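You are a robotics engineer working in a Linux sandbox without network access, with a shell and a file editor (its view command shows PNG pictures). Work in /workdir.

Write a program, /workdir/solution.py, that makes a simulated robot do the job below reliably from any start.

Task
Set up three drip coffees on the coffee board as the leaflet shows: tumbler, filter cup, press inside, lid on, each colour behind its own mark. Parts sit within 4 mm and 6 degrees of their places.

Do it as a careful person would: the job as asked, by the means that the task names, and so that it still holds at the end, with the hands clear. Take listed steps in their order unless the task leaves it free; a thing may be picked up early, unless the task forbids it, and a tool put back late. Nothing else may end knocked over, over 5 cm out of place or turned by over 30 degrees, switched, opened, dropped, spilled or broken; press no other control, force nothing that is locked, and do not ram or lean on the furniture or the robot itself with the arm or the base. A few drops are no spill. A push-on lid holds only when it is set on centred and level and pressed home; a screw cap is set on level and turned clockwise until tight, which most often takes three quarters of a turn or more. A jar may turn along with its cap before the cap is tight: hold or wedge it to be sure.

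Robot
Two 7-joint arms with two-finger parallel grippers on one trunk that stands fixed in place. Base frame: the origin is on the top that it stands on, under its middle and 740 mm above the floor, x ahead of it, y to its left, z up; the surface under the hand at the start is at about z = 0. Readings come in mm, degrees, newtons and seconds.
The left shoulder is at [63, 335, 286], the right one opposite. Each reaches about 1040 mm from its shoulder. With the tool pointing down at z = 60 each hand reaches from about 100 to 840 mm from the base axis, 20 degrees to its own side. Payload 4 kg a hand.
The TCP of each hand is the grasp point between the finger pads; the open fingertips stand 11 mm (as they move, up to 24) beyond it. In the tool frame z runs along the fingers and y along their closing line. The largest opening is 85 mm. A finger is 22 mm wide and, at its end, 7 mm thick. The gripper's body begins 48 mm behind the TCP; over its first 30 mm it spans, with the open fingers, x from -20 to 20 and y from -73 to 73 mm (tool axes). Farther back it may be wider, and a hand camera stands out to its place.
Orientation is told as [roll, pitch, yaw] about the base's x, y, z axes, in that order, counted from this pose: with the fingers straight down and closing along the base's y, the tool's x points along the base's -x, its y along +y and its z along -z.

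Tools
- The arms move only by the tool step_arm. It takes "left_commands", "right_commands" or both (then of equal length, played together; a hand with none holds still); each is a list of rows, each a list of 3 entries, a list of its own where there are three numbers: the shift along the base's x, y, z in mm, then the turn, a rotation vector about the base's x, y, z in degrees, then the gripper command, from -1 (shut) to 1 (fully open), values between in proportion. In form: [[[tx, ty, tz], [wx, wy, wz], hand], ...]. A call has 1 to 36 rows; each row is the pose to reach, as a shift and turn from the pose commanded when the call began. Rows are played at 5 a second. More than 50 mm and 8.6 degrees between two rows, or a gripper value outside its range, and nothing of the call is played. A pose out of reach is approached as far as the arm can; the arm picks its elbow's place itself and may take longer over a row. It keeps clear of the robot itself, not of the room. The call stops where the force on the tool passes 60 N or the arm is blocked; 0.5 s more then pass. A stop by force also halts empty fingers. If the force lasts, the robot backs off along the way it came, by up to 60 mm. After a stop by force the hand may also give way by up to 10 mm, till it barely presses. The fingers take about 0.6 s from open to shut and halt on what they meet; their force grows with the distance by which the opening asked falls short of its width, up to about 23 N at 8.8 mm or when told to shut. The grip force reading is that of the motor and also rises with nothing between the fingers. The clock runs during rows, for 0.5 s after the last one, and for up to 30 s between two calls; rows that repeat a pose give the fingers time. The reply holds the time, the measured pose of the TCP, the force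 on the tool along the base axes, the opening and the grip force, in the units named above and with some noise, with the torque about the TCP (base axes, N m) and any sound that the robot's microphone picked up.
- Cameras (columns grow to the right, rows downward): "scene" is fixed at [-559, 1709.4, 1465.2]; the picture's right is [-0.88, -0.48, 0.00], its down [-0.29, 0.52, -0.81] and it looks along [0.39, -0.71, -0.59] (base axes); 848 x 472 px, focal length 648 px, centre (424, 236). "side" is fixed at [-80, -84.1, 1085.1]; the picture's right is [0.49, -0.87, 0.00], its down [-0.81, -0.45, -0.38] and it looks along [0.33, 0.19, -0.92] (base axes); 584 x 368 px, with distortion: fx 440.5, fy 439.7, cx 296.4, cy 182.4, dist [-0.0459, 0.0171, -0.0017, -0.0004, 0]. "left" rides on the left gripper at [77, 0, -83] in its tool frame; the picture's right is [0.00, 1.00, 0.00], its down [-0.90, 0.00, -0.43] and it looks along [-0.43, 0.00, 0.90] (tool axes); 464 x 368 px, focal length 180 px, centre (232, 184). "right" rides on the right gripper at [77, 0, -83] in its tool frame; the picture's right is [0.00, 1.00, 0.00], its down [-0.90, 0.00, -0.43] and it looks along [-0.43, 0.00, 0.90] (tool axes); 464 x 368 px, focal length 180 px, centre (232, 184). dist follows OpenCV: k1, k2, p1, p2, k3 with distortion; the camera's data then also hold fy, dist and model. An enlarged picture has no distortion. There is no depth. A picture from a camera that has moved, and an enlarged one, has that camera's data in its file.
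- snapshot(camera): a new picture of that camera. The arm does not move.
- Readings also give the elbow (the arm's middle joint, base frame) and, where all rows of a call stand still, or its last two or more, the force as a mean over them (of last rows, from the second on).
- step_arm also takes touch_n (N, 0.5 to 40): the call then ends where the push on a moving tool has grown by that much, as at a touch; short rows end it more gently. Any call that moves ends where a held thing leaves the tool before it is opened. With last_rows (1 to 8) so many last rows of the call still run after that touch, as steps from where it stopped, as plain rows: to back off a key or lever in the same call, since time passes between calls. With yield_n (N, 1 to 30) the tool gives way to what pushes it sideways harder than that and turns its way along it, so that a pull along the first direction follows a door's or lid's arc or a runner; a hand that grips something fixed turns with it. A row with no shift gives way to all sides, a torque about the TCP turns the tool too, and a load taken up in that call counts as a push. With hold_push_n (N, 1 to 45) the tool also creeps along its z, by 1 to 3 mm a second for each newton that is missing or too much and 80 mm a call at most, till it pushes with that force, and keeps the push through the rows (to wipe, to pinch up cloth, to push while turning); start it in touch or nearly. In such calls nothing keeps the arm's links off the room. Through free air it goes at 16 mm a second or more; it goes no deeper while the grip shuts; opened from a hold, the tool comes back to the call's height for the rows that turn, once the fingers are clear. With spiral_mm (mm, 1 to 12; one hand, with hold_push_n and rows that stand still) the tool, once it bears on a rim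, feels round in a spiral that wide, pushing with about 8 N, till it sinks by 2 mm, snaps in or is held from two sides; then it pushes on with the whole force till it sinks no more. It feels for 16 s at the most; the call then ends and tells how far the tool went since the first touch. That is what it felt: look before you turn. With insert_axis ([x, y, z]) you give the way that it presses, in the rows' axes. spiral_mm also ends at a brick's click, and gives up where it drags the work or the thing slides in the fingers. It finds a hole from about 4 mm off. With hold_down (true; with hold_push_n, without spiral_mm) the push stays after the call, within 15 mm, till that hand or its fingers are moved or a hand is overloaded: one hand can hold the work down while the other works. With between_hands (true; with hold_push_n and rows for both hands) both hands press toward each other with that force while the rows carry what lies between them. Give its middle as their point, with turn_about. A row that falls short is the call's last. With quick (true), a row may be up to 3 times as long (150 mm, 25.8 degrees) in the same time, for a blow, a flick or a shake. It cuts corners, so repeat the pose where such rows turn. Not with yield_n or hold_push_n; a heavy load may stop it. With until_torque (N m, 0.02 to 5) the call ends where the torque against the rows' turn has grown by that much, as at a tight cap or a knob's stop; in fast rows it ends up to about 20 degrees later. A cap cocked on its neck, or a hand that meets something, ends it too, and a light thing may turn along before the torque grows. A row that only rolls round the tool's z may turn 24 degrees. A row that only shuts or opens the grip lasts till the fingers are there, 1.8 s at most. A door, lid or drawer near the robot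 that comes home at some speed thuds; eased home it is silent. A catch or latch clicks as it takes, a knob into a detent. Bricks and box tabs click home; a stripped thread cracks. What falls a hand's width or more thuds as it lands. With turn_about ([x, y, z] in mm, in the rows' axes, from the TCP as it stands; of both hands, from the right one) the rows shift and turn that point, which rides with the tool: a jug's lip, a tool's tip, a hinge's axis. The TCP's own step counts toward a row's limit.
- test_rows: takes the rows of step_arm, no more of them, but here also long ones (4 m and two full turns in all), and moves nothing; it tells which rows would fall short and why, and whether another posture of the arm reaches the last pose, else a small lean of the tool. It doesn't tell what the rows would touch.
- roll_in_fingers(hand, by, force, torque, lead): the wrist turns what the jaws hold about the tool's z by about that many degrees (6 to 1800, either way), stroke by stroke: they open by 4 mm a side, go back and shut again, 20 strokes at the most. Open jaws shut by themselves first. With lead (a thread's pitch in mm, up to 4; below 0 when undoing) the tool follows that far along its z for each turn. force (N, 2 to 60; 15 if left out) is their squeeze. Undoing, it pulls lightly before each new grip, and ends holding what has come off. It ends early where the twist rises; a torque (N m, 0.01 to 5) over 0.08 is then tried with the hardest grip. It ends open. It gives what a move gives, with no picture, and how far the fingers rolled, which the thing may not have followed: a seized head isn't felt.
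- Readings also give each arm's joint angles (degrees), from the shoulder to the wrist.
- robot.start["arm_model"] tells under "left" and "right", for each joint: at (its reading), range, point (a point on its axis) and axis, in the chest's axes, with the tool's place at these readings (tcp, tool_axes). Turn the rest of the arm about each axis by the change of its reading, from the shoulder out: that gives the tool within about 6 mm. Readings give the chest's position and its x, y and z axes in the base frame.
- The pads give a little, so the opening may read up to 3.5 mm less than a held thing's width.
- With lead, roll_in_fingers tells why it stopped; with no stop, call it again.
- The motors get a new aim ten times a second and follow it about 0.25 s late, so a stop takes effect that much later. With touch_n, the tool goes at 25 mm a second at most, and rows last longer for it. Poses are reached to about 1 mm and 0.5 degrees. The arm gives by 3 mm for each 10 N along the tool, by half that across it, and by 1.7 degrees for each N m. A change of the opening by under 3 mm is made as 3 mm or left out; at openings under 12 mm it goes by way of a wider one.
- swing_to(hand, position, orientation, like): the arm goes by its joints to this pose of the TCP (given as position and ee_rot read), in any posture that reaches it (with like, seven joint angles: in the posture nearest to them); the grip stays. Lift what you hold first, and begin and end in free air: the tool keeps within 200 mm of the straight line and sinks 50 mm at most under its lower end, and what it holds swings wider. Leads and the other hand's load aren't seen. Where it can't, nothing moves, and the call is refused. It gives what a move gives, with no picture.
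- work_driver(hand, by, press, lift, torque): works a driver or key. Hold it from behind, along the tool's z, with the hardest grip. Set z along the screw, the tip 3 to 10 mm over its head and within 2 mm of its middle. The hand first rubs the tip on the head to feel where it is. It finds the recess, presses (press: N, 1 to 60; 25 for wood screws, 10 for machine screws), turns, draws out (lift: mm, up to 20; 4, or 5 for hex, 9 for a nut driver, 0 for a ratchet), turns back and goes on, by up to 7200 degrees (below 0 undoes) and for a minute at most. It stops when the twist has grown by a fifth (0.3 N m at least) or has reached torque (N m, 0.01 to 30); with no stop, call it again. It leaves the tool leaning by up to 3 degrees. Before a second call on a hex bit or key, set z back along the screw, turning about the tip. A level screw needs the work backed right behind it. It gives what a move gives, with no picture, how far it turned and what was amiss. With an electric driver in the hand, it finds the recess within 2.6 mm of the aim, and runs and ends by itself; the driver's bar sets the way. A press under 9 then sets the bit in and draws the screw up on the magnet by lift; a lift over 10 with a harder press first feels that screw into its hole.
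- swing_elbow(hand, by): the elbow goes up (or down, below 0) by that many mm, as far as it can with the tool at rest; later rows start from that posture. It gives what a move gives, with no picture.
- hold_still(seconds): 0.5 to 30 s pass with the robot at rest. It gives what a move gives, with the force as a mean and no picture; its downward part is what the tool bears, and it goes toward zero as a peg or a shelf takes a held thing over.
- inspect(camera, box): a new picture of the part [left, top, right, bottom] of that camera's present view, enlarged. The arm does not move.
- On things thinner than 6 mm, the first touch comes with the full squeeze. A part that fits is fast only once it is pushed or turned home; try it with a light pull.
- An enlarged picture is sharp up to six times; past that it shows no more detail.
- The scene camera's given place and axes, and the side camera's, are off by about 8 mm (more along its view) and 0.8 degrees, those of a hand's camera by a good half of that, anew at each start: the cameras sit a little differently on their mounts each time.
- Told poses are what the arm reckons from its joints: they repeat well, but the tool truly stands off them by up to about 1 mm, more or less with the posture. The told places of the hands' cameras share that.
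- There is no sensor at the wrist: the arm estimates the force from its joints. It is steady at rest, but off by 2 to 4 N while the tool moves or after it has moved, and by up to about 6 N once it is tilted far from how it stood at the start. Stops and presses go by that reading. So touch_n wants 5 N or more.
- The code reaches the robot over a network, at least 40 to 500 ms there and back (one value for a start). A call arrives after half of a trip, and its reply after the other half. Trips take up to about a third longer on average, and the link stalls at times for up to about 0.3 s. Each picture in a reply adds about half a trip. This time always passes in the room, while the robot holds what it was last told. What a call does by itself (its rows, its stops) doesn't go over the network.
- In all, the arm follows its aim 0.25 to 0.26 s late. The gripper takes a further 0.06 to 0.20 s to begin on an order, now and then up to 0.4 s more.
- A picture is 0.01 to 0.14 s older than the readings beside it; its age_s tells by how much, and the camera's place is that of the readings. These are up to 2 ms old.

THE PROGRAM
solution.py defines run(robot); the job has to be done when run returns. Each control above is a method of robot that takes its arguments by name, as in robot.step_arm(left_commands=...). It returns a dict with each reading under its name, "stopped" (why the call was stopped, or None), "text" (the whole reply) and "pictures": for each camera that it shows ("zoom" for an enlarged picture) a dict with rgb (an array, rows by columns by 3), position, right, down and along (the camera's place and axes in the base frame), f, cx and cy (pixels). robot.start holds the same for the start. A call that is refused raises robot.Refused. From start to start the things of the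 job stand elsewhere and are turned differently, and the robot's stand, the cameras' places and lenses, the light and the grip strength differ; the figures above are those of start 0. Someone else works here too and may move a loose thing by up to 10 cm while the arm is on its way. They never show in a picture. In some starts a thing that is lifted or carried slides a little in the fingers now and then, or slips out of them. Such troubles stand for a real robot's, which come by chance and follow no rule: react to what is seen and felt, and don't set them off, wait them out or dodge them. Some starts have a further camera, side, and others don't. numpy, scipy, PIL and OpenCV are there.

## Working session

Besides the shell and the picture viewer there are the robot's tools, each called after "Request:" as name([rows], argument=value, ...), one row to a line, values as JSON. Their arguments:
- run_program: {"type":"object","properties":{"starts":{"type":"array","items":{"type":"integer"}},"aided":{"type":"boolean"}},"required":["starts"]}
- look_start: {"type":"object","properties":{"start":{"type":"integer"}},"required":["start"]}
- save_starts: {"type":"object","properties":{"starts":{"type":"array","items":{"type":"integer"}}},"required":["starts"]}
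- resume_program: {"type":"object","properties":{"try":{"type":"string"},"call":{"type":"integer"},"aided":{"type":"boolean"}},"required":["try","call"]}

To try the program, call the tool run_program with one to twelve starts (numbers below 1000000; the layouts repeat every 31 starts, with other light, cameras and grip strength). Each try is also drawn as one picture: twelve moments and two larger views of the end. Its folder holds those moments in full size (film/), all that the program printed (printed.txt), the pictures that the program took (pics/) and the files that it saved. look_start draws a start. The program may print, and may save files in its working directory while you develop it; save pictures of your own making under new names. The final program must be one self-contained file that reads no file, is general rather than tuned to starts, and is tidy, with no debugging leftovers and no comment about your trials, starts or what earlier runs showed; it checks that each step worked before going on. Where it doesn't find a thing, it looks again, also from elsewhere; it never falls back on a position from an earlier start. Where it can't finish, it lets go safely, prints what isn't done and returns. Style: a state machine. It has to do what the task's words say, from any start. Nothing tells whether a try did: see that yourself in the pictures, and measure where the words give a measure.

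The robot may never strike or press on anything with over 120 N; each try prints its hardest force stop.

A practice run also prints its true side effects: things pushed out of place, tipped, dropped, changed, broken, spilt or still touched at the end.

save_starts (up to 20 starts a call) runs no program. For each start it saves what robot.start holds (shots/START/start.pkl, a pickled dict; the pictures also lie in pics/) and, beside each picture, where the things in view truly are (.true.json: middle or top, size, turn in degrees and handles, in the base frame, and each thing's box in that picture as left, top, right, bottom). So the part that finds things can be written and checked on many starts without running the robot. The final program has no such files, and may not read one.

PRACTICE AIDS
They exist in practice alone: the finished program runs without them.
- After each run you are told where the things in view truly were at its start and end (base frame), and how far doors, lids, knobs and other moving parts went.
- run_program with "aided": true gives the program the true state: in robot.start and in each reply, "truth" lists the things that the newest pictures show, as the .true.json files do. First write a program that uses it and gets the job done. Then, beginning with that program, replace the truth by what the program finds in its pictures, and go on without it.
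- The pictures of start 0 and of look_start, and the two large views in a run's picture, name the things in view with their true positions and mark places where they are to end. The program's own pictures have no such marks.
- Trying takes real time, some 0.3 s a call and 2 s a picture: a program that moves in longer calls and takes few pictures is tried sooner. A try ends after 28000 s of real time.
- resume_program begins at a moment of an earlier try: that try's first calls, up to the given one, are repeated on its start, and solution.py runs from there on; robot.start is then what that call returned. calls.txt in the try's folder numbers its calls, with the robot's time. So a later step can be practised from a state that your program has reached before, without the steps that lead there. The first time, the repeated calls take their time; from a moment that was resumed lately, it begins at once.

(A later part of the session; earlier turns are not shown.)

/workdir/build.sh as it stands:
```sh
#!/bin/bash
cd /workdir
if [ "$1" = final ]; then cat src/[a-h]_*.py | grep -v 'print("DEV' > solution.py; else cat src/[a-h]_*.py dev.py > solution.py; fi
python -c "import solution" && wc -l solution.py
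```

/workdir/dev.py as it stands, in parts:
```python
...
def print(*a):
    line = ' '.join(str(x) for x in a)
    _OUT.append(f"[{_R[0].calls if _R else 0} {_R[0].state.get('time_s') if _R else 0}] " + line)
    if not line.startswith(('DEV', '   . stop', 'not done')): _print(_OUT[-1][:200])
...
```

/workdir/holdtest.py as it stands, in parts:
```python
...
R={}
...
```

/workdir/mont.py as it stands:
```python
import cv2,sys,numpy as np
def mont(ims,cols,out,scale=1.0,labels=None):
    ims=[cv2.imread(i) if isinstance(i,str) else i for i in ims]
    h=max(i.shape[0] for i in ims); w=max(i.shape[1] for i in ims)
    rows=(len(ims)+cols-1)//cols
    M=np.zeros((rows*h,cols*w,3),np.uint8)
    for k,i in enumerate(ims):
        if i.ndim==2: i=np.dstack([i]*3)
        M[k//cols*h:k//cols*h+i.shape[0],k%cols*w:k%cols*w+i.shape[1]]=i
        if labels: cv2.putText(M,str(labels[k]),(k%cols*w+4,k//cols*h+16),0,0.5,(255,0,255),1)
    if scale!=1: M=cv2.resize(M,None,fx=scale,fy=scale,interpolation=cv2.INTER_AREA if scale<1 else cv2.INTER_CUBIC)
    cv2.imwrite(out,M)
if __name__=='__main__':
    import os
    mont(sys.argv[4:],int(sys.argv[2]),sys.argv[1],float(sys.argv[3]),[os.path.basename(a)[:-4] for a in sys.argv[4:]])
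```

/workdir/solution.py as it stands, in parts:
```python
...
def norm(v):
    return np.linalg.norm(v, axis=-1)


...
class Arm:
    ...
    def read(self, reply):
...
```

```bash
cd /workdir && python finalerr.py runs/026_start* runs/025_start123; for r in runs/026*; do echo $r; grep -h "DEV leave" $r/dev.txt | cut -c1-90; done; awk -F'[][ ]' '$2>=212 && $2<=232 || $2>=320 && $2<=340' runs/026_start124/dev.txt | cut -c1-200
```

```text
026_start118 worst ('press', 0) 3.1 tilt 0 [array([2. , 1.6]), array([2. , 0.6]), array([3. , 0.6]), array([2. , 0.6])]
026_start122 worst ('lid', 2) 2.1 tilt 0 
026_start124 worst ('lid', 2) 2.8 tilt 0 [array([-0.9,  1.8]), array([0.1, 1.8]), array([1.1, 1.8]), array([0.1, 2.8])]
026_start125 worst ('tumbler', 1) 1.4 tilt 0 
025_start123 worst ('cup', 0) 1.4 tilt 0 
tumbler slot rms 1.28 [1.3 1.4 2.  2.6]
cup slot rms 1.2 [1.6 1.7 1.8 2.1] | parent rms 1.0 [1.  1.4 1.4 1.4]
press slot rms 1.45 [1.7 2.1 2.4 3.1] | parent rms 0.86 [1. 1. 1. 1.]
lid slot rms 1.5 [2.  2.1 2.1 2.8] | parent rms 0.77 [1.  1.  1.  1.4]
runs/026_start118
[241 448.3] DEV leave 6.0 20.0 0 [ 0.7 -1.2 -0. ] 0.2 0.94
[243 450.8] DEV leave 12.0 20.0 0 [ 0.6 -1.   0.2] 0.2 0.95
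[245 453.3] DEV leave 18.0 20.0 0 [ 0.6 -1.2  0.1] 0.1 0.9
[266 492.8] DEV leave 6.0 18.4 8 [ 0.1 -0.1  0.5] 0.1 0.97
[268 495.3] DEV leave 12.0 18.4 8 [ 0.1 -0.6  0.1] 0.1 0.96
[270 497.8] DEV leave 18.0 18.4 8 [-0.  -0.2  0.2] 0.1 0.94
[293 540.3] DEV leave 6.0 20.0 -8 [-0.1 -0.3  6. ] 0.1 1.0
[324 594.2] DEV leave 6.0 18.0 0 [ 0.4  0.3 -0.1] 0.1 0.94
[326 596.9] DEV leave 12.0 18.0 0 [ 0.1 -0.1  0.1] 0.1 0.95
[328 599.4] DEV leave 18.0 18.0 0 [ 0.3 -0.1  0.1] 0.1 0.96
runs/026_start122
[254 438.7] DEV leave 6.0 20.9 -8 [ 0.3 -0.4  0.4] 0.1 0.88
[256 440.9] DEV leave 12.0 20.9 -8 [ 0.5 -0.3  0.5] 0.1 0.87
[258 443.4] DEV leave 18.0 20.9 -8 [ 0.2 -0.3  0.5] 0.2 0.87
[285 495.6] DEV leave 6.0 17.9 8 [-0.3  0.2 -0.1] 0.3 0.96
[287 497.8] DEV leave 12.0 17.9 8 [-0.2  0.4  0. ] 0.3 0.93
[289 500.0] DEV leave 18.0 17.9 8 [-0.5  0.3  0.2] 0.3 0.94
[312 540.0] DEV leave 6.0 20.9 0 [0.4 0.1 0.5] 0.2 0.87
[314 542.2] DEV leave 12.0 21.3 0 [0.3 0.  0.2] 0.1 0.86
[316 544.5] DEV leave 18.0 21.3 0 [0.5 0.2 0.2] 0.2 0.85
runs/026_start124
[266 453.1] DEV leave 6.0 20.1 8 [-0.2 -1.5  0.1] 0.1 0.94
[268 455.5] DEV leave 12.0 20.1 8 [-0.1 -1.6  0.4] 0.1 0.94
[270 457.7] DEV leave 18.0 20.1 8 [-0.4 -1.3  0.2] 0.1 0.94
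[309 522.4] DEV leave 6.0 18.0 0 [ 0.9 -0.6  0.3] 0.1 0.91
[311 524.7] DEV leave 12.0 18.0 0 [ 0.8 -0.6  0.3] 0.1 0.93
[313 526.9] DEV leave 18.0 18.0 0 [ 1.  -0.4  0.4] 0.1 0.9
[355 594.9] DEV leave 6.0 20.8 0 [ 0.7 -0.9 -0.1] 0.4 0.86
[357 597.2] DEV leave 12.0 20.8 0 [ 0.8 -0.9 -0. ] 0.4 0.87
[359 599.4] DEV leave 18.0 20.8 0 [ 0.6 -0.7 -0.1] 0.4 0.88
runs/026_start125
[244 437.5] DEV leave 6.0 20.1 -1 [ 1.2  0.4 -0.3] 0.4 0.88
[246 440.0] DEV leave 12.0 20.1 -1 [ 1.   0.2 -0.6] 0.4 0.9
[248 442.4] DEV leave 18.0 20.1 -1 [ 1.1 -0.  -0.4] 0.3 0.88
[271 483.9] DEV leave 6.0 18.2 -8 [-0.  -0.3  0.4] 0.2 0.91
[273 486.3] DEV leave 12.0 18.2 -8 [-0.  -0.1  0.3] 0.2 0.87
[275 488.7] DEV leave 18.0 18.2 -8 [-0.2 -0.1  0.3] 0.2 0.86
[295 524.7] DEV leave 6.0 19.5 -8 [-0.3 -0.5  6.1] 0.3 0.96
[327 580.0] DEV leave 6.0 18.2 0 [-0.1 -0.   0.3] 0.2 0.86
[329 582.4] DEV leave 12.0 18.2 0 [-0.1  0.1  0.2] 0.2 0.86
[331 584.7] DEV leave 18.0 18.2 0 [-0.2 -0.1  0.3] 0.1 0.85
[213 362.8] DEV take gold cup right [ 373.1 -356.7    0. ] [-0.3  0.3  0. ] 0.99 [-0.2 -0.1  0.1]
[214 365.1] DEV grip gold cup 56.4
[217 370.8]    . stop 217 370.8 stopped in row 12 (right hand): the held thing left the tool; the commanded pose is now the measured one [184.5, 546.8, 359.9] [467.0, -136.7, 135.1] []
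[217 370.8] carry: the gold cup left the fingers
[219 374.7] the gold cup is not where it was
[229 388.1] DEV blob [ 445. -190.   12.] ('gold cup', array([ 443. , -183.8,    0. ]))
[321 540.3] DEV take press left [196.8 436.6   0. ] [ 0.1 -0.   0. ] 0.99 [0.6 0.2 0. ]
[322 542.5] DEV grip press 13.9
[325 546.6]    . stop 325 546.6 stopped in row 8 (left hand): the held thing left the tool; the commanded pose is now the measured one [314.8, 493.7, 73.6] [145.8, -564.3, 359.6] []
[325 546.6] carry: the press left the fingers
[327 550.5] the press is not where it was
[337 563.8] DEV blob [295. 480.  12.] ('press', array([296.2, 478. ,   0. ]))
```

```bash
cd /workdir && sed -i 's/^_WEDGE = .*/_WEDGE = []/' dev.py && ./build.sh final && cp solution.py final_v2.py && awk 'length>120{print FILENAME": "FNR": "length}' solution.py; grep -nE "DEV|truth|open\(|pickle|import " solution.py; python -m pyflakes solution.py 2>&1 | head; python - <<'EOF'
import ast,re
s=open('/workdir/solution.py').read(); t=ast.parse(s)
names=[n.name for n in ast.walk(t) if isinstance(n,(ast.FunctionDef,ast.ClassDef))]+[x.id for n in t.body if isinstance(n,ast.Assign) for tt in n.targets for x in ast.walk(tt) if isinstance(x,ast.Name)]
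print('unused',[n for n in names if len(re.findall(r'\b'+n+r'\b',s))<2])
EOF
diff final_v1.py solution.py
```

```text
1894 solution.py
9:import itertools
10:from dataclasses import dataclass, field
12:import cv2
13:import numpy as np
14:from scipy import ndimage
15:from scipy.optimize import least_squares
16:from scipy.spatial.transform import Rotation
python3.13: No module named pyflakes
unused []
74c74
<     standing=Grip(14.2, 24.0, 5.0, 36.0, 19.0), lying=Grip(46.0, 2.0, 7.0, 64.0, 72.0, 55.0))
---
>     standing=Grip(14.2, 24.0, 5.0, 36.0, 17.5), lying=Grip(46.0, 2.0, 7.0, 64.0, 72.0, 55.0))
240c240
< FULL_OPEN = 85.0
---
> FULL_OPEN, LEAST_STEP = 85.0, 3.2       # of the fingers
493a494,498
>     def release(self):
>         """Open the fingers off what they hold, by no less than the smallest step that they take."""
>         self.fingers(min(FULL_OPEN, max(self.hold.part.grip.release, self.opening + LEAST_STEP)))
>         self.hold = None
> 
772a778
>         in_cup = part.kind is PRESS and (slot is not None or part.slot is not None)
774c780
<             if part.kind is PRESS and (slot is not None or part.slot is not None) and abs(hold.lean) > 10:
---
>             if in_cup and abs(hold.lean) > 10:
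780c786
<                 steep = np.maximum(np.abs(grasp[:, 4]), abs(hold.lean + hold.tilt)) / 22.0
---
>                 steep = np.maximum(np.abs(grasp[:, 4]), abs(hold.lean + hold.tilt)) / (7.0 if in_cup else 22.0)
1081,1082c1087,1088
<     The model gives points, outward normals, tangents, looks and the camera's mount for its
<     parameters, which should lie within spread of those expected.  Returns the parameters and,
---
>     The model gives points, outward normals, tangents, looks and the camera's mount in each view for
>     its parameters, which should lie within spread of those expected.  Returns the parameters and,
1087c1093
<         points, normals, tangents, looks, mount = model(x)
---
>         points, normals, tangents, looks, mounts = model(x)
1089c1095
<         for view in views:
---
>         for view, mount in zip(views, mounts):
1097,1098c1103,1105
<             points, *_, mount = model(x)
<             return [dot(view.project(points, mount) - pixels, across) for view, _, _, pixels, across in found]
---
>             points, *_, mounts = model(x)
>             return [dot(view.project(points, mount) - pixels, across)
>                     for mount, (view, _, _, pixels, across) in zip(mounts, found)]
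1132c1139
< def board_model(frame, mount=None):
---
> def board_model(frame, mounts=(None,)):
1134c1141
<     return to_base(frame, BOARD_POINTS), normals, np.cross(UP, normals), np.full(len(normals), "step"), mount
---
>     return to_base(frame, BOARD_POINTS), normals, np.cross(UP, normals), np.full(len(normals), "step"), mounts
1156c1163,1166
<     """The camera's mount and the board's frame from several views of the board."""
---
>     """The camera's mount and the board's frame from several views of the board.
> 
>     The told place of the camera has a small error of its own in each view, which is kept out of the mount.
>     """
1167,1169c1177,1182
<     rough = least_squares(misses, x, loss="soft_l1").x
<     x, hits = fit(views, lambda y: board_model(y[6:], y[:6]), rough, x, spread, (7.0, 5.0, 3.0, 2.0, 1.5))
<     return x[:6], x[6:], [support(h) for h in hits]
---
>     def model(y):
>         return board_model(y[6:9], y[:6] + np.pad(y[9:].reshape(-1, 3), ((0, 0), (0, 3))))
> 
>     rough, own = least_squares(misses, x, loss="soft_l1").x, np.zeros(3 * len(views))
>     x, hits = fit(views, model, np.r_[rough, own], np.r_[x, own], np.r_[spread, own + 0.3], (7.0, 5.0, 3.0, 2.0, 1.5))
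>     return x[:6], x[6:9], [support(h) for h in hits]
1177c1190
<     return points, normals, tangents, np.repeat([look for _, _, look in kind.rings], counts), None
---
>     return points, normals, tangents, np.repeat([look for _, _, look in kind.rings], counts), (None,)
1266c1279,1280
<     x, score = measure_part(view, kind, place, grid([0], [0], slides, [0]), np.array([0.2, 0.4, 5.0, 0.05]))
---
>     offsets = grid([0], np.arange(-3, 3.1), slides, [0])
>     x, score = measure_part(view, kind, place, offsets, np.array([0.2, 2.0, 5.0, 0.05]))
1268,1269c1282,1283
<         offsets = grid(np.arange(-7, 7.1, 1.0), [0], slides[:20:2], np.arange(-15, 15.1, 3.0))
<         free, better = measure_part(view, kind, place, offsets, np.array([2.0, 0.4, 2.0, 2.0]))
---
>         offsets = grid(np.arange(-7, 7.1), [0], slides[:20:2], np.arange(-15, 15.1, 3.0))
>         free, better = measure_part(view, kind, place, offsets, np.array([2.0, 1.0, 2.0, 2.0]))
1485c1499
<         if score > 0.35:
---
>         if score > 0.4:
1546c1560
<             arm.fingers(min(FULL_OPEN, max(arm.hold.part.grip.release, arm.opening + 14.0)))
---
>             arm.release()
1549a1564,1574
>     def leave_cup(self, arm, cup):
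>         """Draw the fingers out of a cup by steps.  False, and back down, if they wedge and lift it."""
>         down = pose_from(*arm.aim)
>         for height in (6.0, 12.0, 18.0):
>             arm.line(moved(down, height * UP), 25.0)
>             found, score = measure_seat(self.zoom(arm, (cup.middle, CUP.radius + 22)), cup)
>             if score > 0.5 and found.foot[2] > CUP.seat + 2.0:
>                 arm.line(down, 25.0, touch_n=12)
>                 return False
>         return True
> 
1773c1798
<         """Lower the part till it is felt to bear at the height of its seat."""
---
>         """Lower the part till it is felt to bear at the height of its seat; on the table, a rough height will do."""
1776c1801
<         for _ in range(5):
---
>         for attempt in range(5):
1786c1811
<                 if high < 3.0:
---
>                 if high < 3.0 + (2.0 * attempt if plan.slot is None else 0.0):
1797c1822,1827
<         part, arm.hold = arm.hold.part, None
---
>         hold, part = arm.hold, arm.hold.part
>         arm.release()
>         if part.kind is PRESS and plan.slot is not None and not self.leave_cup(arm, self.room.stack(plan.slot)[1]):
>             arm.fingers(0.0)
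>             arm.hold = hold
>             raise Trouble("the cup comes up with the fingers")
1799,1800c1829
<         arm.fingers(part.grip.release)
<         self.guarded(arm, arm.rise(70.0))
---
>         self.guarded(arm, arm.rise(55.0 if part.kind is PRESS else 70.0))
1842,1846c1871,1875
<         for spot in room.free_spots(part)[self.setbacks:][:30]:
<             if np.isfinite(room.setting_costs(arm, arm.hold, spot, None)).any():
<                 plan.foot, plan.slot = spot, None
<                 return self.carry
<         return None
---
>         part.foot = at_height(foot, part.foot[2])
>         spots = (spot for spot in room.free_spots(part)
>                  if np.isfinite(room.setting_costs(arm, arm.hold, spot, None)).any())
>         plan.foot, plan.slot = next(itertools.islice(spots, self.setbacks, None), None), None
>         return None if plan.foot is None else self.carry
```

Request:
run_program(starts=[1010,1011,1012,1013,1014,1015,1016,1017,1018,1019], aided=false)

```text
start 1010: the program ran to its end; ended at 756 s after 431 calls; force stops 0; side effects: none; picture: runs/027_start1010/film.png
truly, at the start (base frame, mm): coffee board middle [303.0, 155.0, 11.0], turned -90.0 degrees; milk tumbler middle [370.0, 370.0, 39.0], turned -90.0 degrees; filter cup middle [460.0, -208.0, 33.0], turned -113.0 degrees; filter press middle [183.0, 262.0, 15.0], turned 93.0 degrees; filter lid middle [181.0, -305.0, 15.0], turned -98.0 degrees; milk tumbler middle [364.0, 457.0, 39.0], turned 91.0 degrees; filter cup middle [357.0, -349.0, 33.0], turned 0.0 degrees; filter press middle [194.0, 410.0, 15.0], turned -116.0 degrees; filter lid middle [140.0, -81.0, 15.0], turned -120.0 degrees; milk tumbler middle [361.0, 556.0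, 39.0], turned -130.0 degrees; filter cup middle [377.0, -88.0, 33.0], turned -89.0 degrees; filter press middle [191.0, 548.0, 15.0], turned -107.0 degrees; filter lid middle [265.0, -195.0, 15.0], turned -124.0 degrees; leaflet middle [575.0, 159.0, 133.0], turned -77.0 degrees
truly, at the end (base frame, mm): coffee board middle [303.0, 155.0, 11.0], turned -90.0 degrees; milk tumbler middle [310.0, 49.0, 51.0], turned -150.0 degrees; filter cup middle [310.0, 261.0, 117.0], turned -68.0 degrees; filter press middle [311.0, 50.0, 127.0], turned 63.0 degrees; filter lid middle [311.0, 260.0, 159.0], turned -143.0 degrees; milk tumbler middle [311.0, 155.0, 51.0], turned -14.0 degrees; filter cup middle [312.0, 155.0, 117.0], turned 31.0 degrees; filter press middle [310.0, 261.0, 127.0], turned 169.0 degrees; filter lid middle [312.0, 155.0, 159.0], turned 179.0 degrees; milk tumbler middle [311.0, 260.0, 51.0], turned 155.0 degrees; filter cup middle [311.0, 49.0, 117.0], turned -74.0 degrees; filter press middle [312.0, 155.0, 127.0], turned 149.0 degrees; filter lid middle [311.0, 49.0, 159.0], turned -109.0 degrees
the press bears 3.9 mm too high
the press bears 4.8 mm too high
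three drip coffees are set up

start 1011: the program ran to its end; ended at 806 s after 393 calls; force stops 0; side effects: none; picture: runs/027_start1011/film.png
truly, at the start (base frame, mm): coffee board middle [253.0, -15.0, 11.0], turned -160.0 degrees; milk tumbler middle [448.0, 249.0, 39.0], turned -74.0 degrees; filter cup middle [483.0, -301.0, 33.0], turned -75.0 degrees; filter press middle [361.0, 162.0, 15.0], turned -116.0 degrees; filter lid middle [359.0, -302.0, 15.0], turned -81.0 degrees; milk tumbler middle [431.0, 352.0, 39.0], turned -75.0 degrees; filter cup middle [375.0, -451.0, 33.0], turned -60.0 degrees; filter press middle [192.0, 381.0, 15.0], turned -92.0 degrees; filter lid middle [258.0, -190.0, 15.0], turned 86.0 degrees; milk tumbler middle [478.0, 451.0, 39.0], turned -62.0 degrees; filter cup middle [468.0, -185.0, 33.0], turned -86.0 degrees; filter press middle [288.0, 407.0, 15.0], turned -127.0 degrees; filter lid middle [264.0, -348.0, 15.0], turned -109.0 degrees; leaflet middle [635.0, -7.0, 133.0], turned -91.0 degrees
truly, at the end (base frame, mm): coffee board middle [253.0, -15.0, 11.0], turned -160.0 degrees; milk tumbler middle [157.0, -59.0, 51.0], turned -105.0 degrees; filter cup middle [353.0, 16.0, 117.0], turned -15.0 degrees; filter press middle [157.0, -59.0, 127.0], turned -161.0 degrees; filter lid middle [354.0, 16.0, 159.0], turned -22.0 degrees; milk tumbler middle [256.0, -23.0, 51.0], turned -121.0 degrees; filter cup middle [255.0, -21.0, 117.0], turned 30.0 degrees; filter press middle [255.0, -21.0, 127.0], turned -107.0 degrees; filter lid middle [255.0, -21.0, 159.0], turned 101.0 degrees; milk tumbler middle [354.0, 15.0, 51.0], turned -108.0 degrees; filter cup middle [157.0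, -59.0, 117.0], turned -41.0 degrees; filter press middle [354.0, 15.0, 127.0], turned 157.0 degrees; filter lid middle [157.0, -58.0, 159.0], turned -19.0 degrees
three drip coffees are set up

start 1012: the program ran to its end; ended at 725 s after 410 calls; force stops 0; side effects: none; picture: runs/027_start1012/film.png
truly, at the start (base frame, mm): coffee board middle [208.0, -166.0, 11.0], turned -98.0 degrees; milk tumbler middle [348.0, -18.0, 39.0], turned 86.0 degrees; filter cup middle [482.0, -453.0, 33.0], turned -109.0 degrees; filter press middle [312.0, 78.0, 15.0], turned -74.0 degrees; filter lid middle [124.0, -585.0, 15.0], turned -117.0 degrees; milk tumbler middle [414.0, 166.0, 39.0], turned -69.0 degrees; filter cup middle [279.0, -685.0, 33.0], turned -103.0 degrees; filter press middle [213.0, 101.0, 15.0], turned -122.0 degrees; filter lid middle [295.0, -405.0, 15.0], turned -114.0 degrees; milk tumbler middle [447.0, 253.0, 39.0], turned -90.0 degrees; filter cup middle [395.0, -285.0, 33.0], turned -84.0 degrees; filter press middle [148.0, 217.0, 15.0], turned -50.0 degrees; filter lid middle [342.0, -510.0, 15.0], turned -56.0 degrees; leaflet middle [620.0, -47.0, 133.0], turned -85.0 degrees
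truly, at the end (base frame, mm): coffee board middle [208.0, -166.0, 11.0], turned -98.0 degrees; milk tumbler middle [202.0, -272.0, 51.0], turned 56.0 degrees; filter cup middle [230.0, -62.0, 117.0], turned -48.0 degrees; filter press middle [202.0, -272.0, 127.0], turned -120.0 degrees; filter lid middle [229.0, -62.0, 159.0], turned 63.0 degrees; milk tumbler middle [216.0, -168.0, 51.0], turned -114.0 degrees; filter cup middle [216.0, -168.0, 117.0], turned -28.0 degrees; filter press middle [216.0, -168.0, 127.0], turned -122.0 degrees; filter lid middle [215.0, -168.0, 159.0], turned -24.0 degrees; milk tumbler middle [230.0, -63.0, 51.0], turned -130.0 degrees; filter cup middle [202.0, -272.0, 117.0], turned -114.0 degrees; filter press middle [230.0, -62.0, 127.0], turned -95.0 degrees; filter lid middle [201.0, -272.0, 159.0], turned 34.0 degrees
the tumbler is not where it was
three drip coffees are set up

start 1013: the program ran to its end; ended at 711 s after 450 calls; force stops 0; side effects: none; picture: runs/027_start1013/film.png
truly, at the start (base frame, mm): coffee board middle [277.0, 14.0, 11.0], turned -26.0 degrees; milk tumbler middle [387.0, 207.0, 39.0], turned -93.0 degrees; filter cup middle [394.0, -312.0, 33.0], turned -99.0 degrees; filter press middle [193.0, 217.0, 15.0], turned 57.0 degrees; filter lid middle [242.0, -411.0, 15.0], turned 4.0 degrees; milk tumbler middle [449.0, 321.0, 39.0], turned -61.0 degrees; filter cup middle [374.0, -419.0, 33.0], turned -95.0 degrees; filter press middle [195.0, 375.0, 15.0], turned -105.0 degrees; filter lid middle [207.0, -164.0, 15.0], turned -104.0 degrees; milk tumbler middle [441.0, 451.0, 39.0], turned -91.0 degrees; filter cup middle [363.0, -188.0, 33.0], turned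 -100.0 degrees; filter press middle [285.0, 350.0, 15.0], turned -105.0 degrees; filter lid middle [228.0, -297.0, 15.0], turned -83.0 degrees; leaflet middle [581.0, -54.0, 133.0], turned -88.0 degrees
truly, at the end (base frame, mm): coffee board middle [277.0, 14.0, 11.0], turned -26.0 degrees; milk tumbler middle [186.0, 68.0, 51.0], turned -123.0 degrees; filter cup middle [187.0, 69.0, 117.0], turned -39.0 degrees; filter press middle [375.0, -24.0, 127.0], turned 31.0 degrees; filter lid middle [187.0, 70.0, 159.0], turned 124.0 degrees; milk tumbler middle [374.0, -25.0, 51.0], turned -91.0 degrees; filter cup middle [282.0, 22.0, 117.0], turned 14.0 degrees; filter press middle [187.0, 69.0, 127.0], turned -105.0 degrees; filter lid middle [283.0, 22.0, 159.0], turned -104.0 degrees; milk tumbler middle [281.0, 21.0, 51.0], turned 179.0 degrees; filter cup middle [375.0, -24.0, 117.0], turned -89.0 degrees; filter press middle [282.0, 22.0, 127.0], turned -150.0 degrees; filter lid middle [374.0, -25.0, 159.0], turned -54.0 degrees
carry: the press left the fingers
the press is not where it was
take: the press left the fingers
the press is not where it was
three drip coffees are set up

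start 1014: the program ran to its end; ended at 786 s after 410 calls; force stops 0; side effects: none; picture: runs/027_start1014/film.png
truly, at the start (base frame, mm): coffee board middle [342.0, -252.0, 11.0], turned 61.0 degrees; milk tumbler middle [333.0, -16.0, 39.0], turned -24.0 degrees; filter cup middle [699.0, -384.0, 33.0], turned 20.0 degrees; filter press middle [140.0, -98.0, 15.0], turned -30.0 degrees; filter lid middle [682.0, -558.0, 15.0], turned -13.0 degrees; milk tumbler middle [257.0, 148.0, 39.0], turned -47.0 degrees; filter cup middle [830.0, -469.0, 33.0], turned 143.0 degrees; filter press middle [201.0, -29.0, 15.0], turned -14.0 degrees; filter lid middle [440.0, -399.0, 15.0], turned -73.0 degrees; milk tumbler middle [134.0, 201.0, 39.0], turned 27.0 degrees; filter cup middle [574.0, -271.0, 33.0], turned -58.0 degrees; filter press middle [144.0, 58.0, 15.0], turned -44.0 degrees; filter lid middle [534.0, -493.0, 15.0], turned -29.0 degrees; leaflet middle [610.0, -55.0, 133.0], turned -42.0 degrees
truly, at the end (base frame, mm): coffee board middle [342.0, -252.0, 11.0], turned 61.0 degrees; milk tumbler middle [284.0, -340.0, 51.0], turned -100.0 degrees; filter cup middle [283.0, -339.0, 117.0], turned 79.0 degrees; filter press middle [283.0, -339.0, 127.0], turned -104.0 degrees; filter lid middle [284.0, -339.0, 159.0], turned 21.0 degrees; milk tumbler middle [335.0, -249.0, 51.0], turned -123.0 degrees; filter cup middle [335.0, -249.0, 117.0], turned 102.0 degrees; filter press middle [336.0, -248.0, 127.0], turned -58.0 degrees; filter lid middle [335.0, -248.0, 159.0], turned -43.0 degrees; milk tumbler middle [387.0, -157.0, 51.0], turned 101.0 degrees; filter cup middle [386.0, -157.0, 117.0], turned -43.0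 degrees; filter press middle [387.0, -158.0, 127.0], turned 13.0 degrees; filter lid middle [387.0, -157.0, 159.0], turned 16.0 degrees
three drip coffees are set up

start 1015: the program ran to its end; ended at 747 s after 395 calls; force stops 0; side effects: none; picture: runs/027_start1015/film.png
truly, at the start (base frame, mm): coffee board middle [260.0, 130.0, 11.0], turned -90.0 degrees; milk tumbler middle [379.0, 323.0, 39.0], turned -79.0 degrees; filter cup middle [498.0, -182.0, 33.0], turned -126.0 degrees; filter press middle [237.0, 360.0, 15.0], turned 153.0 degrees; filter lid middle [215.0, -329.0, 15.0], turned -78.0 degrees; milk tumbler middle [363.0, 427.0, 39.0], turned 52.0 degrees; filter cup middle [361.0, -333.0, 33.0], turned -70.0 degrees; filter press middle [216.0, 457.0, 15.0], turned -120.0 degrees; filter lid middle [286.0, -107.0, 15.0], turned 165.0 degrees; milk tumbler middle [349.0, 552.0, 39.0], turned -90.0 degrees; filter cup middle [441.0, -46.0, 33.0], turned -75.0 degrees; filter press middle [261.0, 593.0, 15.0], turned -108.0 degrees; filter lid middle [136.0, -68.0, 15.0], turned -108.0 degrees; leaflet middle [566.0, 242.0, 133.0], turned -85.0 degrees
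truly, at the end (base frame, mm): coffee board middle [260.0, 130.0, 11.0], turned -90.0 degrees; milk tumbler middle [269.0, 25.0, 51.0], turned -139.0 degrees; filter cup middle [268.0, 236.0, 117.0], turned -80.0 degrees; filter press middle [269.0, 25.0, 127.0], turned 138.0 degrees; filter lid middle [268.0, 235.0, 159.0], turned -93.0 degrees; milk tumbler middle [267.0, 130.0, 51.0], turned -23.0 degrees; filter cup middle [268.0, 130.0, 117.0], turned -39.0 degrees; filter press middle [269.0, 130.0, 127.0], turned 135.0 degrees; filter lid middle [268.0, 130.0, 159.0], turned 165.0 degrees; milk tumbler middle [268.0, 235.0, 51.0], turned 165.0 degrees; filter cup middle [269.0, 25.0, 117.0], turned -75.0 degrees; filter press middle [268.0, 235.0, 127.0], turned 147.0 degrees; filter lid middle [269.0, 25.0, 159.0], turned -138.0 degrees
three drip coffees are set up

start 1016: the program ran to its end; ended at 676 s after 407 calls; force stops 0; side effects: none; picture: runs/027_start1016/film.png
truly, at the start (base frame, mm): coffee board middle [261.0, -120.0, 11.0], turned 34.0 degrees; milk tumbler middle [441.0, 76.0, 39.0], turned -78.0 degrees; filter cup middle [468.0, -512.0, 33.0], turned -96.0 degrees; filter press middle [164.0, 87.0, 15.0], turned -76.0 degrees; filter lid middle [138.0, -471.0, 15.0], turned -113.0 degrees; milk tumbler middle [373.0, 171.0, 39.0], turned 11.0 degrees; filter cup middle [357.0, -661.0, 33.0], turned -88.0 degrees; filter press middle [292.0, 118.0, 15.0], turned -104.0 degrees; filter lid middle [220.0, -377.0, 15.0], turned -67.0 degrees; milk tumbler middle [348.0, 257.0, 39.0], turned 16.0 degrees; filter cup middle [374.0, -377.0, 33.0], turned -71.0 degrees; filter press middle [161.0, 166.0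, 15.0], turned -52.0 degrees; filter lid middle [360.0, -484.0, 15.0], turned -84.0 degrees; leaflet middle [585.0, -217.0, 133.0], turned -82.0 degrees
truly, at the end (base frame, mm): coffee board middle [261.0, -120.0, 11.0], turned 34.0 degrees; milk tumbler middle [170.0, -171.0, 51.0], turned -92.0 degrees; filter cup middle [169.0, -172.0, 117.0], turned 40.0 degrees; filter press middle [170.0, -172.0, 127.0], turned -61.0 degrees; filter lid middle [170.0, -172.0, 159.0], turned 66.0 degrees; milk tumbler middle [257.0, -113.0, 51.0], turned -50.0 degrees; filter cup middle [257.0, -113.0, 117.0], turned 47.0 degrees; filter press middle [257.0, -113.0, 127.0], turned -135.0 degrees; filter lid middle [258.0, -113.0, 159.0], turned 23.0 degrees; milk tumbler middle [344.0, -54.0, 51.0], turned -70.0 degrees; filter cup middle [345.0, -54.0, 117.0], turned -7.0 degrees; filter press middle [344.0, -55.0, 127.0], turned -111.0 degrees; filter lid middle [345.0, -55.0, 159.0], turned 21.0 degrees
three drip coffees are set up

start 1017: the program ran to its end; ended at 681 s after 396 calls; force stops 0; side effects: none; picture: runs/027_start1017/film.png
truly, at the start (base frame, mm): coffee board middle [230.0, 42.0, 11.0], turned -78.0 degrees; milk tumbler middle [435.0, 277.0, 39.0], turned -64.0 degrees; filter cup middle [389.0, -334.0, 33.0], turned -105.0 degrees; filter press middle [181.0, 277.0, 15.0], turned 54.0 degrees; filter lid middle [156.0, -423.0, 15.0], turned -84.0 degrees; milk tumbler middle [352.0, 352.0, 39.0], turned -89.0 degrees; filter cup middle [281.0, -487.0, 33.0], turned 20.0 degrees; filter press middle [207.0, 369.0, 15.0], turned -90.0 degrees; filter lid middle [302.0, -188.0, 15.0], turned -94.0 degrees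; milk tumbler middle [405.0, 464.0, 39.0], turned -148.0 degrees; filter cup middle [400.0, -178.0, 33.0], turned -81.0 degrees; filter press middle [249.0, 459.0, 15.0], turned -69.0 degrees; filter lid middle [185.0, -288.0, 15.0], turned -54.0 degrees; leaflet middle [589.0, -53.0, 133.0], turned -97.0 degrees
truly, at the end (base frame, mm): coffee board middle [230.0, 42.0, 11.0], turned -78.0 degrees; milk tumbler middle [259.0, -59.0, 51.0], turned -124.0 degrees; filter cup middle [217.0, 147.0, 117.0], turned -45.0 degrees; filter press middle [260.0, -58.0, 127.0], turned 24.0 degrees; filter lid middle [218.0, 147.0, 159.0], turned -9.0 degrees; milk tumbler middle [238.0, 45.0, 51.0], turned -165.0 degrees; filter cup middle [238.0, 45.0, 117.0], turned 95.0 degrees; filter press middle [238.0, 45.0, 127.0], turned -120.0 degrees; filter lid middle [238.0, 45.0, 159.0], turned -64.0 degrees; milk tumbler middle [217.0, 146.0, 51.0], turned 122.0 degrees; filter cup middle [260.0, -57.0, 117.0], turned -50.0 degrees; filter press middle [217.0, 146.0, 127.0], turned 171.0 degrees; filter lid middle [260.0, -57.0, 159.0], turned -23.0 degrees
the silver cup is not where it was
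three drip coffees are set up

start 1018: the program ran to its end; ended at 725 s after 410 calls; force stops 0; side effects: none; picture: runs/027_start1018/film.png
truly, at the start (base frame, mm): coffee board middle [231.0, -16.0, 11.0], turned -92.0 degrees; milk tumbler middle [355.0, 102.0, 39.0], turned -136.0 degrees; filter cup middle [373.0, -358.0, 33.0], turned -116.0 degrees; filter press middle [219.0, 214.0, 15.0], turned -111.0 degrees; filter lid middle [169.0, -428.0, 15.0], turned -80.0 degrees; milk tumbler middle [362.0, 202.0, 39.0], turned -72.0 degrees; filter cup middle [412.0, -488.0, 33.0], turned 129.0 degrees; filter press middle [238.0, 310.0, 15.0], turned -66.0 degrees; filter lid middle [262.0, -249.0, 15.0], turned -81.0 degrees; milk tumbler middle [451.0, 418.0, 39.0], turned -85.0 degrees; filter cup middle [392.0, -201.0, 33.0], turned -110.0 degrees; filter press middle [235.0, 391.0, 15.0], turned -68.0 degrees; filter lid middle [152.0, -291.0, 15.0], turned -96.0 degrees; leaflet middle [545.0, 103.0, 133.0], turned -94.0 degrees
truly, at the end (base frame, mm): coffee board middle [231.0, -16.0, 11.0], turned -92.0 degrees; milk tumbler middle [235.0, -121.0, 51.0], turned -151.0 degrees; filter cup middle [244.0, 88.0, 117.0], turned -40.0 degrees; filter press middle [234.0, -120.0, 127.0], turned -141.0 degrees; filter lid middle [243.0, 88.0, 159.0], turned 85.0 degrees; milk tumbler middle [239.0, -17.0, 51.0], turned -118.0 degrees; filter cup middle [239.0, -16.0, 117.0], turned -171.0 degrees; filter press middle [239.0, -16.0, 127.0], turned -82.0 degrees; filter lid middle [239.0, -15.0, 159.0], turned -6.0 degrees; milk tumbler middle [243.0, 88.0, 51.0], turned -160.0 degrees; filter cup middle [234.0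, -120.0, 117.0], turned -96.0 degrees; filter press middle [244.0, 88.0, 127.0], turned -83.0 degrees; filter lid middle [235.0, -119.0, 159.0], turned -36.0 degrees
three drip coffees are set up

start 1019: the program ran to its end; ended at 618 s after 387 calls; force stops 0; side effects: none; picture: runs/027_start1019/film.png
truly, at the start (base frame, mm): coffee board middle [286.0, -20.0, 11.0], turned -19.0 degrees; milk tumbler middle [416.0, 161.0, 39.0], turned -76.0 degrees; filter cup middle [364.0, -419.0, 33.0], turned -72.0 degrees; filter press middle [193.0, 130.0, 15.0], turned 83.0 degrees; filter lid middle [135.0, -446.0, 15.0], turned -59.0 degrees; milk tumbler middle [389.0, 254.0, 39.0], turned -104.0 degrees; filter cup middle [485.0, -507.0, 33.0], turned -72.0 degrees; filter press middle [338.0, 130.0, 15.0], turned -180.0 degrees; filter lid middle [225.0, -281.0, 15.0], turned -52.0 degrees; milk tumbler middle [414.0, 386.0, 39.0], turned -103.0 degrees; filter cup middle [366.0, -238.0, 33.0], turned -99.0 degrees; filter press middle [247.0, 342.0, 15.0], turned -64.0 degrees; filter lid middle [235.0, -442.0, 15.0], turned -70.0 degrees; leaflet middle [624.0, -72.0, 133.0], turned -90.0 degrees
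truly, at the end (base frame, mm): coffee board middle [286.0, -20.0, 11.0], turned -19.0 degrees; milk tumbler middle [189.0, 21.0, 51.0], turned -106.0 degrees; filter cup middle [189.0, 22.0, 117.0], turned 18.0 degrees; filter press middle [388.0, -46.0, 127.0], turned 38.0 degrees; filter lid middle [188.0, 23.0, 159.0], turned 107.0 degrees; milk tumbler middle [388.0, -47.0, 51.0], turned -135.0 degrees; filter cup middle [289.0, -12.0, 117.0], turned 3.0 degrees; filter press middle [189.0, 22.0, 127.0], turned 166.0 degrees; filter lid middle [288.0, -12.0, 159.0], turned -22.0 degrees; milk tumbler middle [289.0, -13.0, 51.0], turned 168.0 degrees; filter cup middle [388.0, -46.0, 117.0], turned -84.0 degrees; filter press middle [289.0, -12.0, 127.0], turned -95.0 degrees; filter lid middle [388.0, -45.0, 159.0], turned 21.0 degrees
three drip coffees are set up
```

```bash
cd /workdir && cmp solution.py final_v2.py && cat > /tmp/end27.txt <<'EOF'
1010 303 155 -90 | t 310 49 51 c 310 261 117 p 311 50 127 l 311 260 159 t 311 155 51 c 312 155 117 p 310 261 127 l 312 155 159 t 311 260 51 c 311 49 117 p 312 155 127 l 311 49 159
1011 253 -15 -160 | t 157 -59 51 c 353 16 117 p 157 -59 127 l 354 16 159 t 256 -23 51 c 255 -21 117 p 255 -21 127 l 255 -21 159 t 354 15 51 c 157 -59 117 p 354 15 127 l 157 -58 159
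1012 208 -166 -98 | t 202 -272 51 c 230 -62 117 p 202 -272 127 l 229 -62 159 t 216 -168 51 c 216 -168 117 p 216 -168 127 l 215 -168 159 t 230 -63 51 c 202 -272 117 p 230 -62 127 l 201 -272 159
1013 277 14 -26 | t 186 68 51 c 187 69 117 p 375 -24 127 l 187 70 159 t 374 -25 51 c 282 22 117 p 187 69 127 l 283 22 159 t 281 21 51 c 375 -24 117 p 282 22 127 l 374 -25 159
1014 342 -252 61 | t 284 -340 51 c 283 -339 117 p 283 -339 127 l 284 -339 159 t 335 -249 51 c 335 -249 117 p 336 -248 127 l 335 -248 159 t 387 -157 51 c 386 -157 117 p 387 -158 127 l 387 -157 159
1015 260 130 -90 | t 269 25 51 c 268 236 117 p 269 25 127 l 268 235 159 t 267 130 51 c 268 130 117 p 269 130 127 l 268 130 159 t 268 235 51 c 269 25 117 p 268 235 127 l 269 25 159
1016 261 -120 34 | t 170 -171 51 c 169 -172 117 p 170 -172 127 l 170 -172 159 t 257 -113 51 c 257 -113 117 p 257 -113 127 l 258 -113 159 t 344 -54 51 c 345 -54 117 p 344 -55 127 l 345 -55 159
1017 230 42 -78 | t 259 -59 51 c 217 147 117 p 260 -58 127 l 218 147 159 t 238 45 51 c 238 45 117 p 238 45 127 l 238 45 159 t 217 146 51 c 260 -57 117 p 217 146 127 l 260 -57 159
1018 231 -16 -92 | t 235 -121 51 c 244 88 117 p 234 -120 127 l 243 88 159 t 239 -17 51 c 239 -16 117 p 239 -16 127 l 239 -15 159 t 243 88 51 c 234 -120 117 p 244 88 127 l 235 -119 159
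1019 286 -20 -19 | t 189 21 51 c 189 22 117 p 388 -46 127 l 188 23 159 t 388 -47 51 c 289 -12 117 p 189 22 127 l 288 -12 159 t 289 -13 51 c 388 -46 117 p 289 -12 127 l 388 -45 159
EOF
cat > judge2.py <<'EOF'
import sys,numpy as np
Z={'t':51,'c':117,'p':127,'l':159}
for line in open(sys.argv[1]):
    h,r=line.split('|'); n,x,y,a=h.split(); a=np.radians(float(a)); R=np.array([[np.cos(a),-np.sin(a)],[np.sin(a),np.cos(a)]]); S=[np.array([float(x),float(y)])+R@[q,8] for q in(-105,0,105)]
    w=r.split(); got={}
    for k,p in zip(w[::4],np.array([w[1::4],w[2::4],w[3::4]],float).T):
        i=int(np.argmin([np.linalg.norm(p[:2]-s) for s in S])); got[k,i]=np.linalg.norm(np.r_[p[:2]-S[i],p[2]-Z[k]])
    b=max(got,key=got.get); print(n,len(got),'places filled; worst',b,round(got[b],1),'mm')
EOF
python judge2.py /tmp/end27.txt; ls runs/027_start1010 runs/027_start1010/film; ls runs/027_start1010/pics | tail -8
python - <<'EOF'
import glob,cv2,numpy as np
from mont import mont
ims=[]
for r in sorted(glob.glob('runs/027_start*')):
    z=sorted(glob.glob(r+'/pics/*zoom*.png'),key=lambda f:int(f.split('/')[-1].split('_')[0]))[-3:]
    row=np.hstack([cv2.resize(cv2.imread(f),(232,184),interpolation=cv2.INTER_AREA) for f in z]); cv2.putText(row,r[-4:],(4,18),0,.6,(255,255,255),2); ims.append(row)
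cv2.imwrite('v/a.png',np.vstack([np.hstack([ims[i],np.zeros((184,12,3),'u1'),ims[i+1]]) for i in range(0,10,2)]))
EOF
```

```text
1010 12 places filled; worst ('t', 2) 1.4 mm
1011 12 places filled; worst ('c', 0) 3.0 mm
1012 12 places filled; worst ('l', 0) 1.9 mm
1013 12 places filled; worst ('l', 0) 2.9 mm
1014 12 places filled; worst ('p', 2) 2.0 mm
1015 12 places filled; worst ('t', 2) 1.0 mm
1016 12 places filled; worst ('c', 2) 1.6 mm
1017 12 places filled; worst ('l', 0) 2.1 mm
1018 12 places filled; worst ('l', 2) 2.2 mm
1019 12 places filled; worst ('l', 0) 1.8 mm
runs/027_start1010:
calls.txt
film
film.png
pics
printed.txt
solution.py

runs/027_start1010/film:
00_0s.png
01_28s.png
02_66s.png
03_94s.png
04_136s.png
05_173s.png
06_247s.png
07_309s.png
08_431s.png
09_532s.png
10_697s.png
11_756s.png
463_zoom.json
463_zoom.png
468_zoom.json
468_zoom.png
471_zoom.json
471_zoom.png
475_zoom.json
475_zoom.png
```

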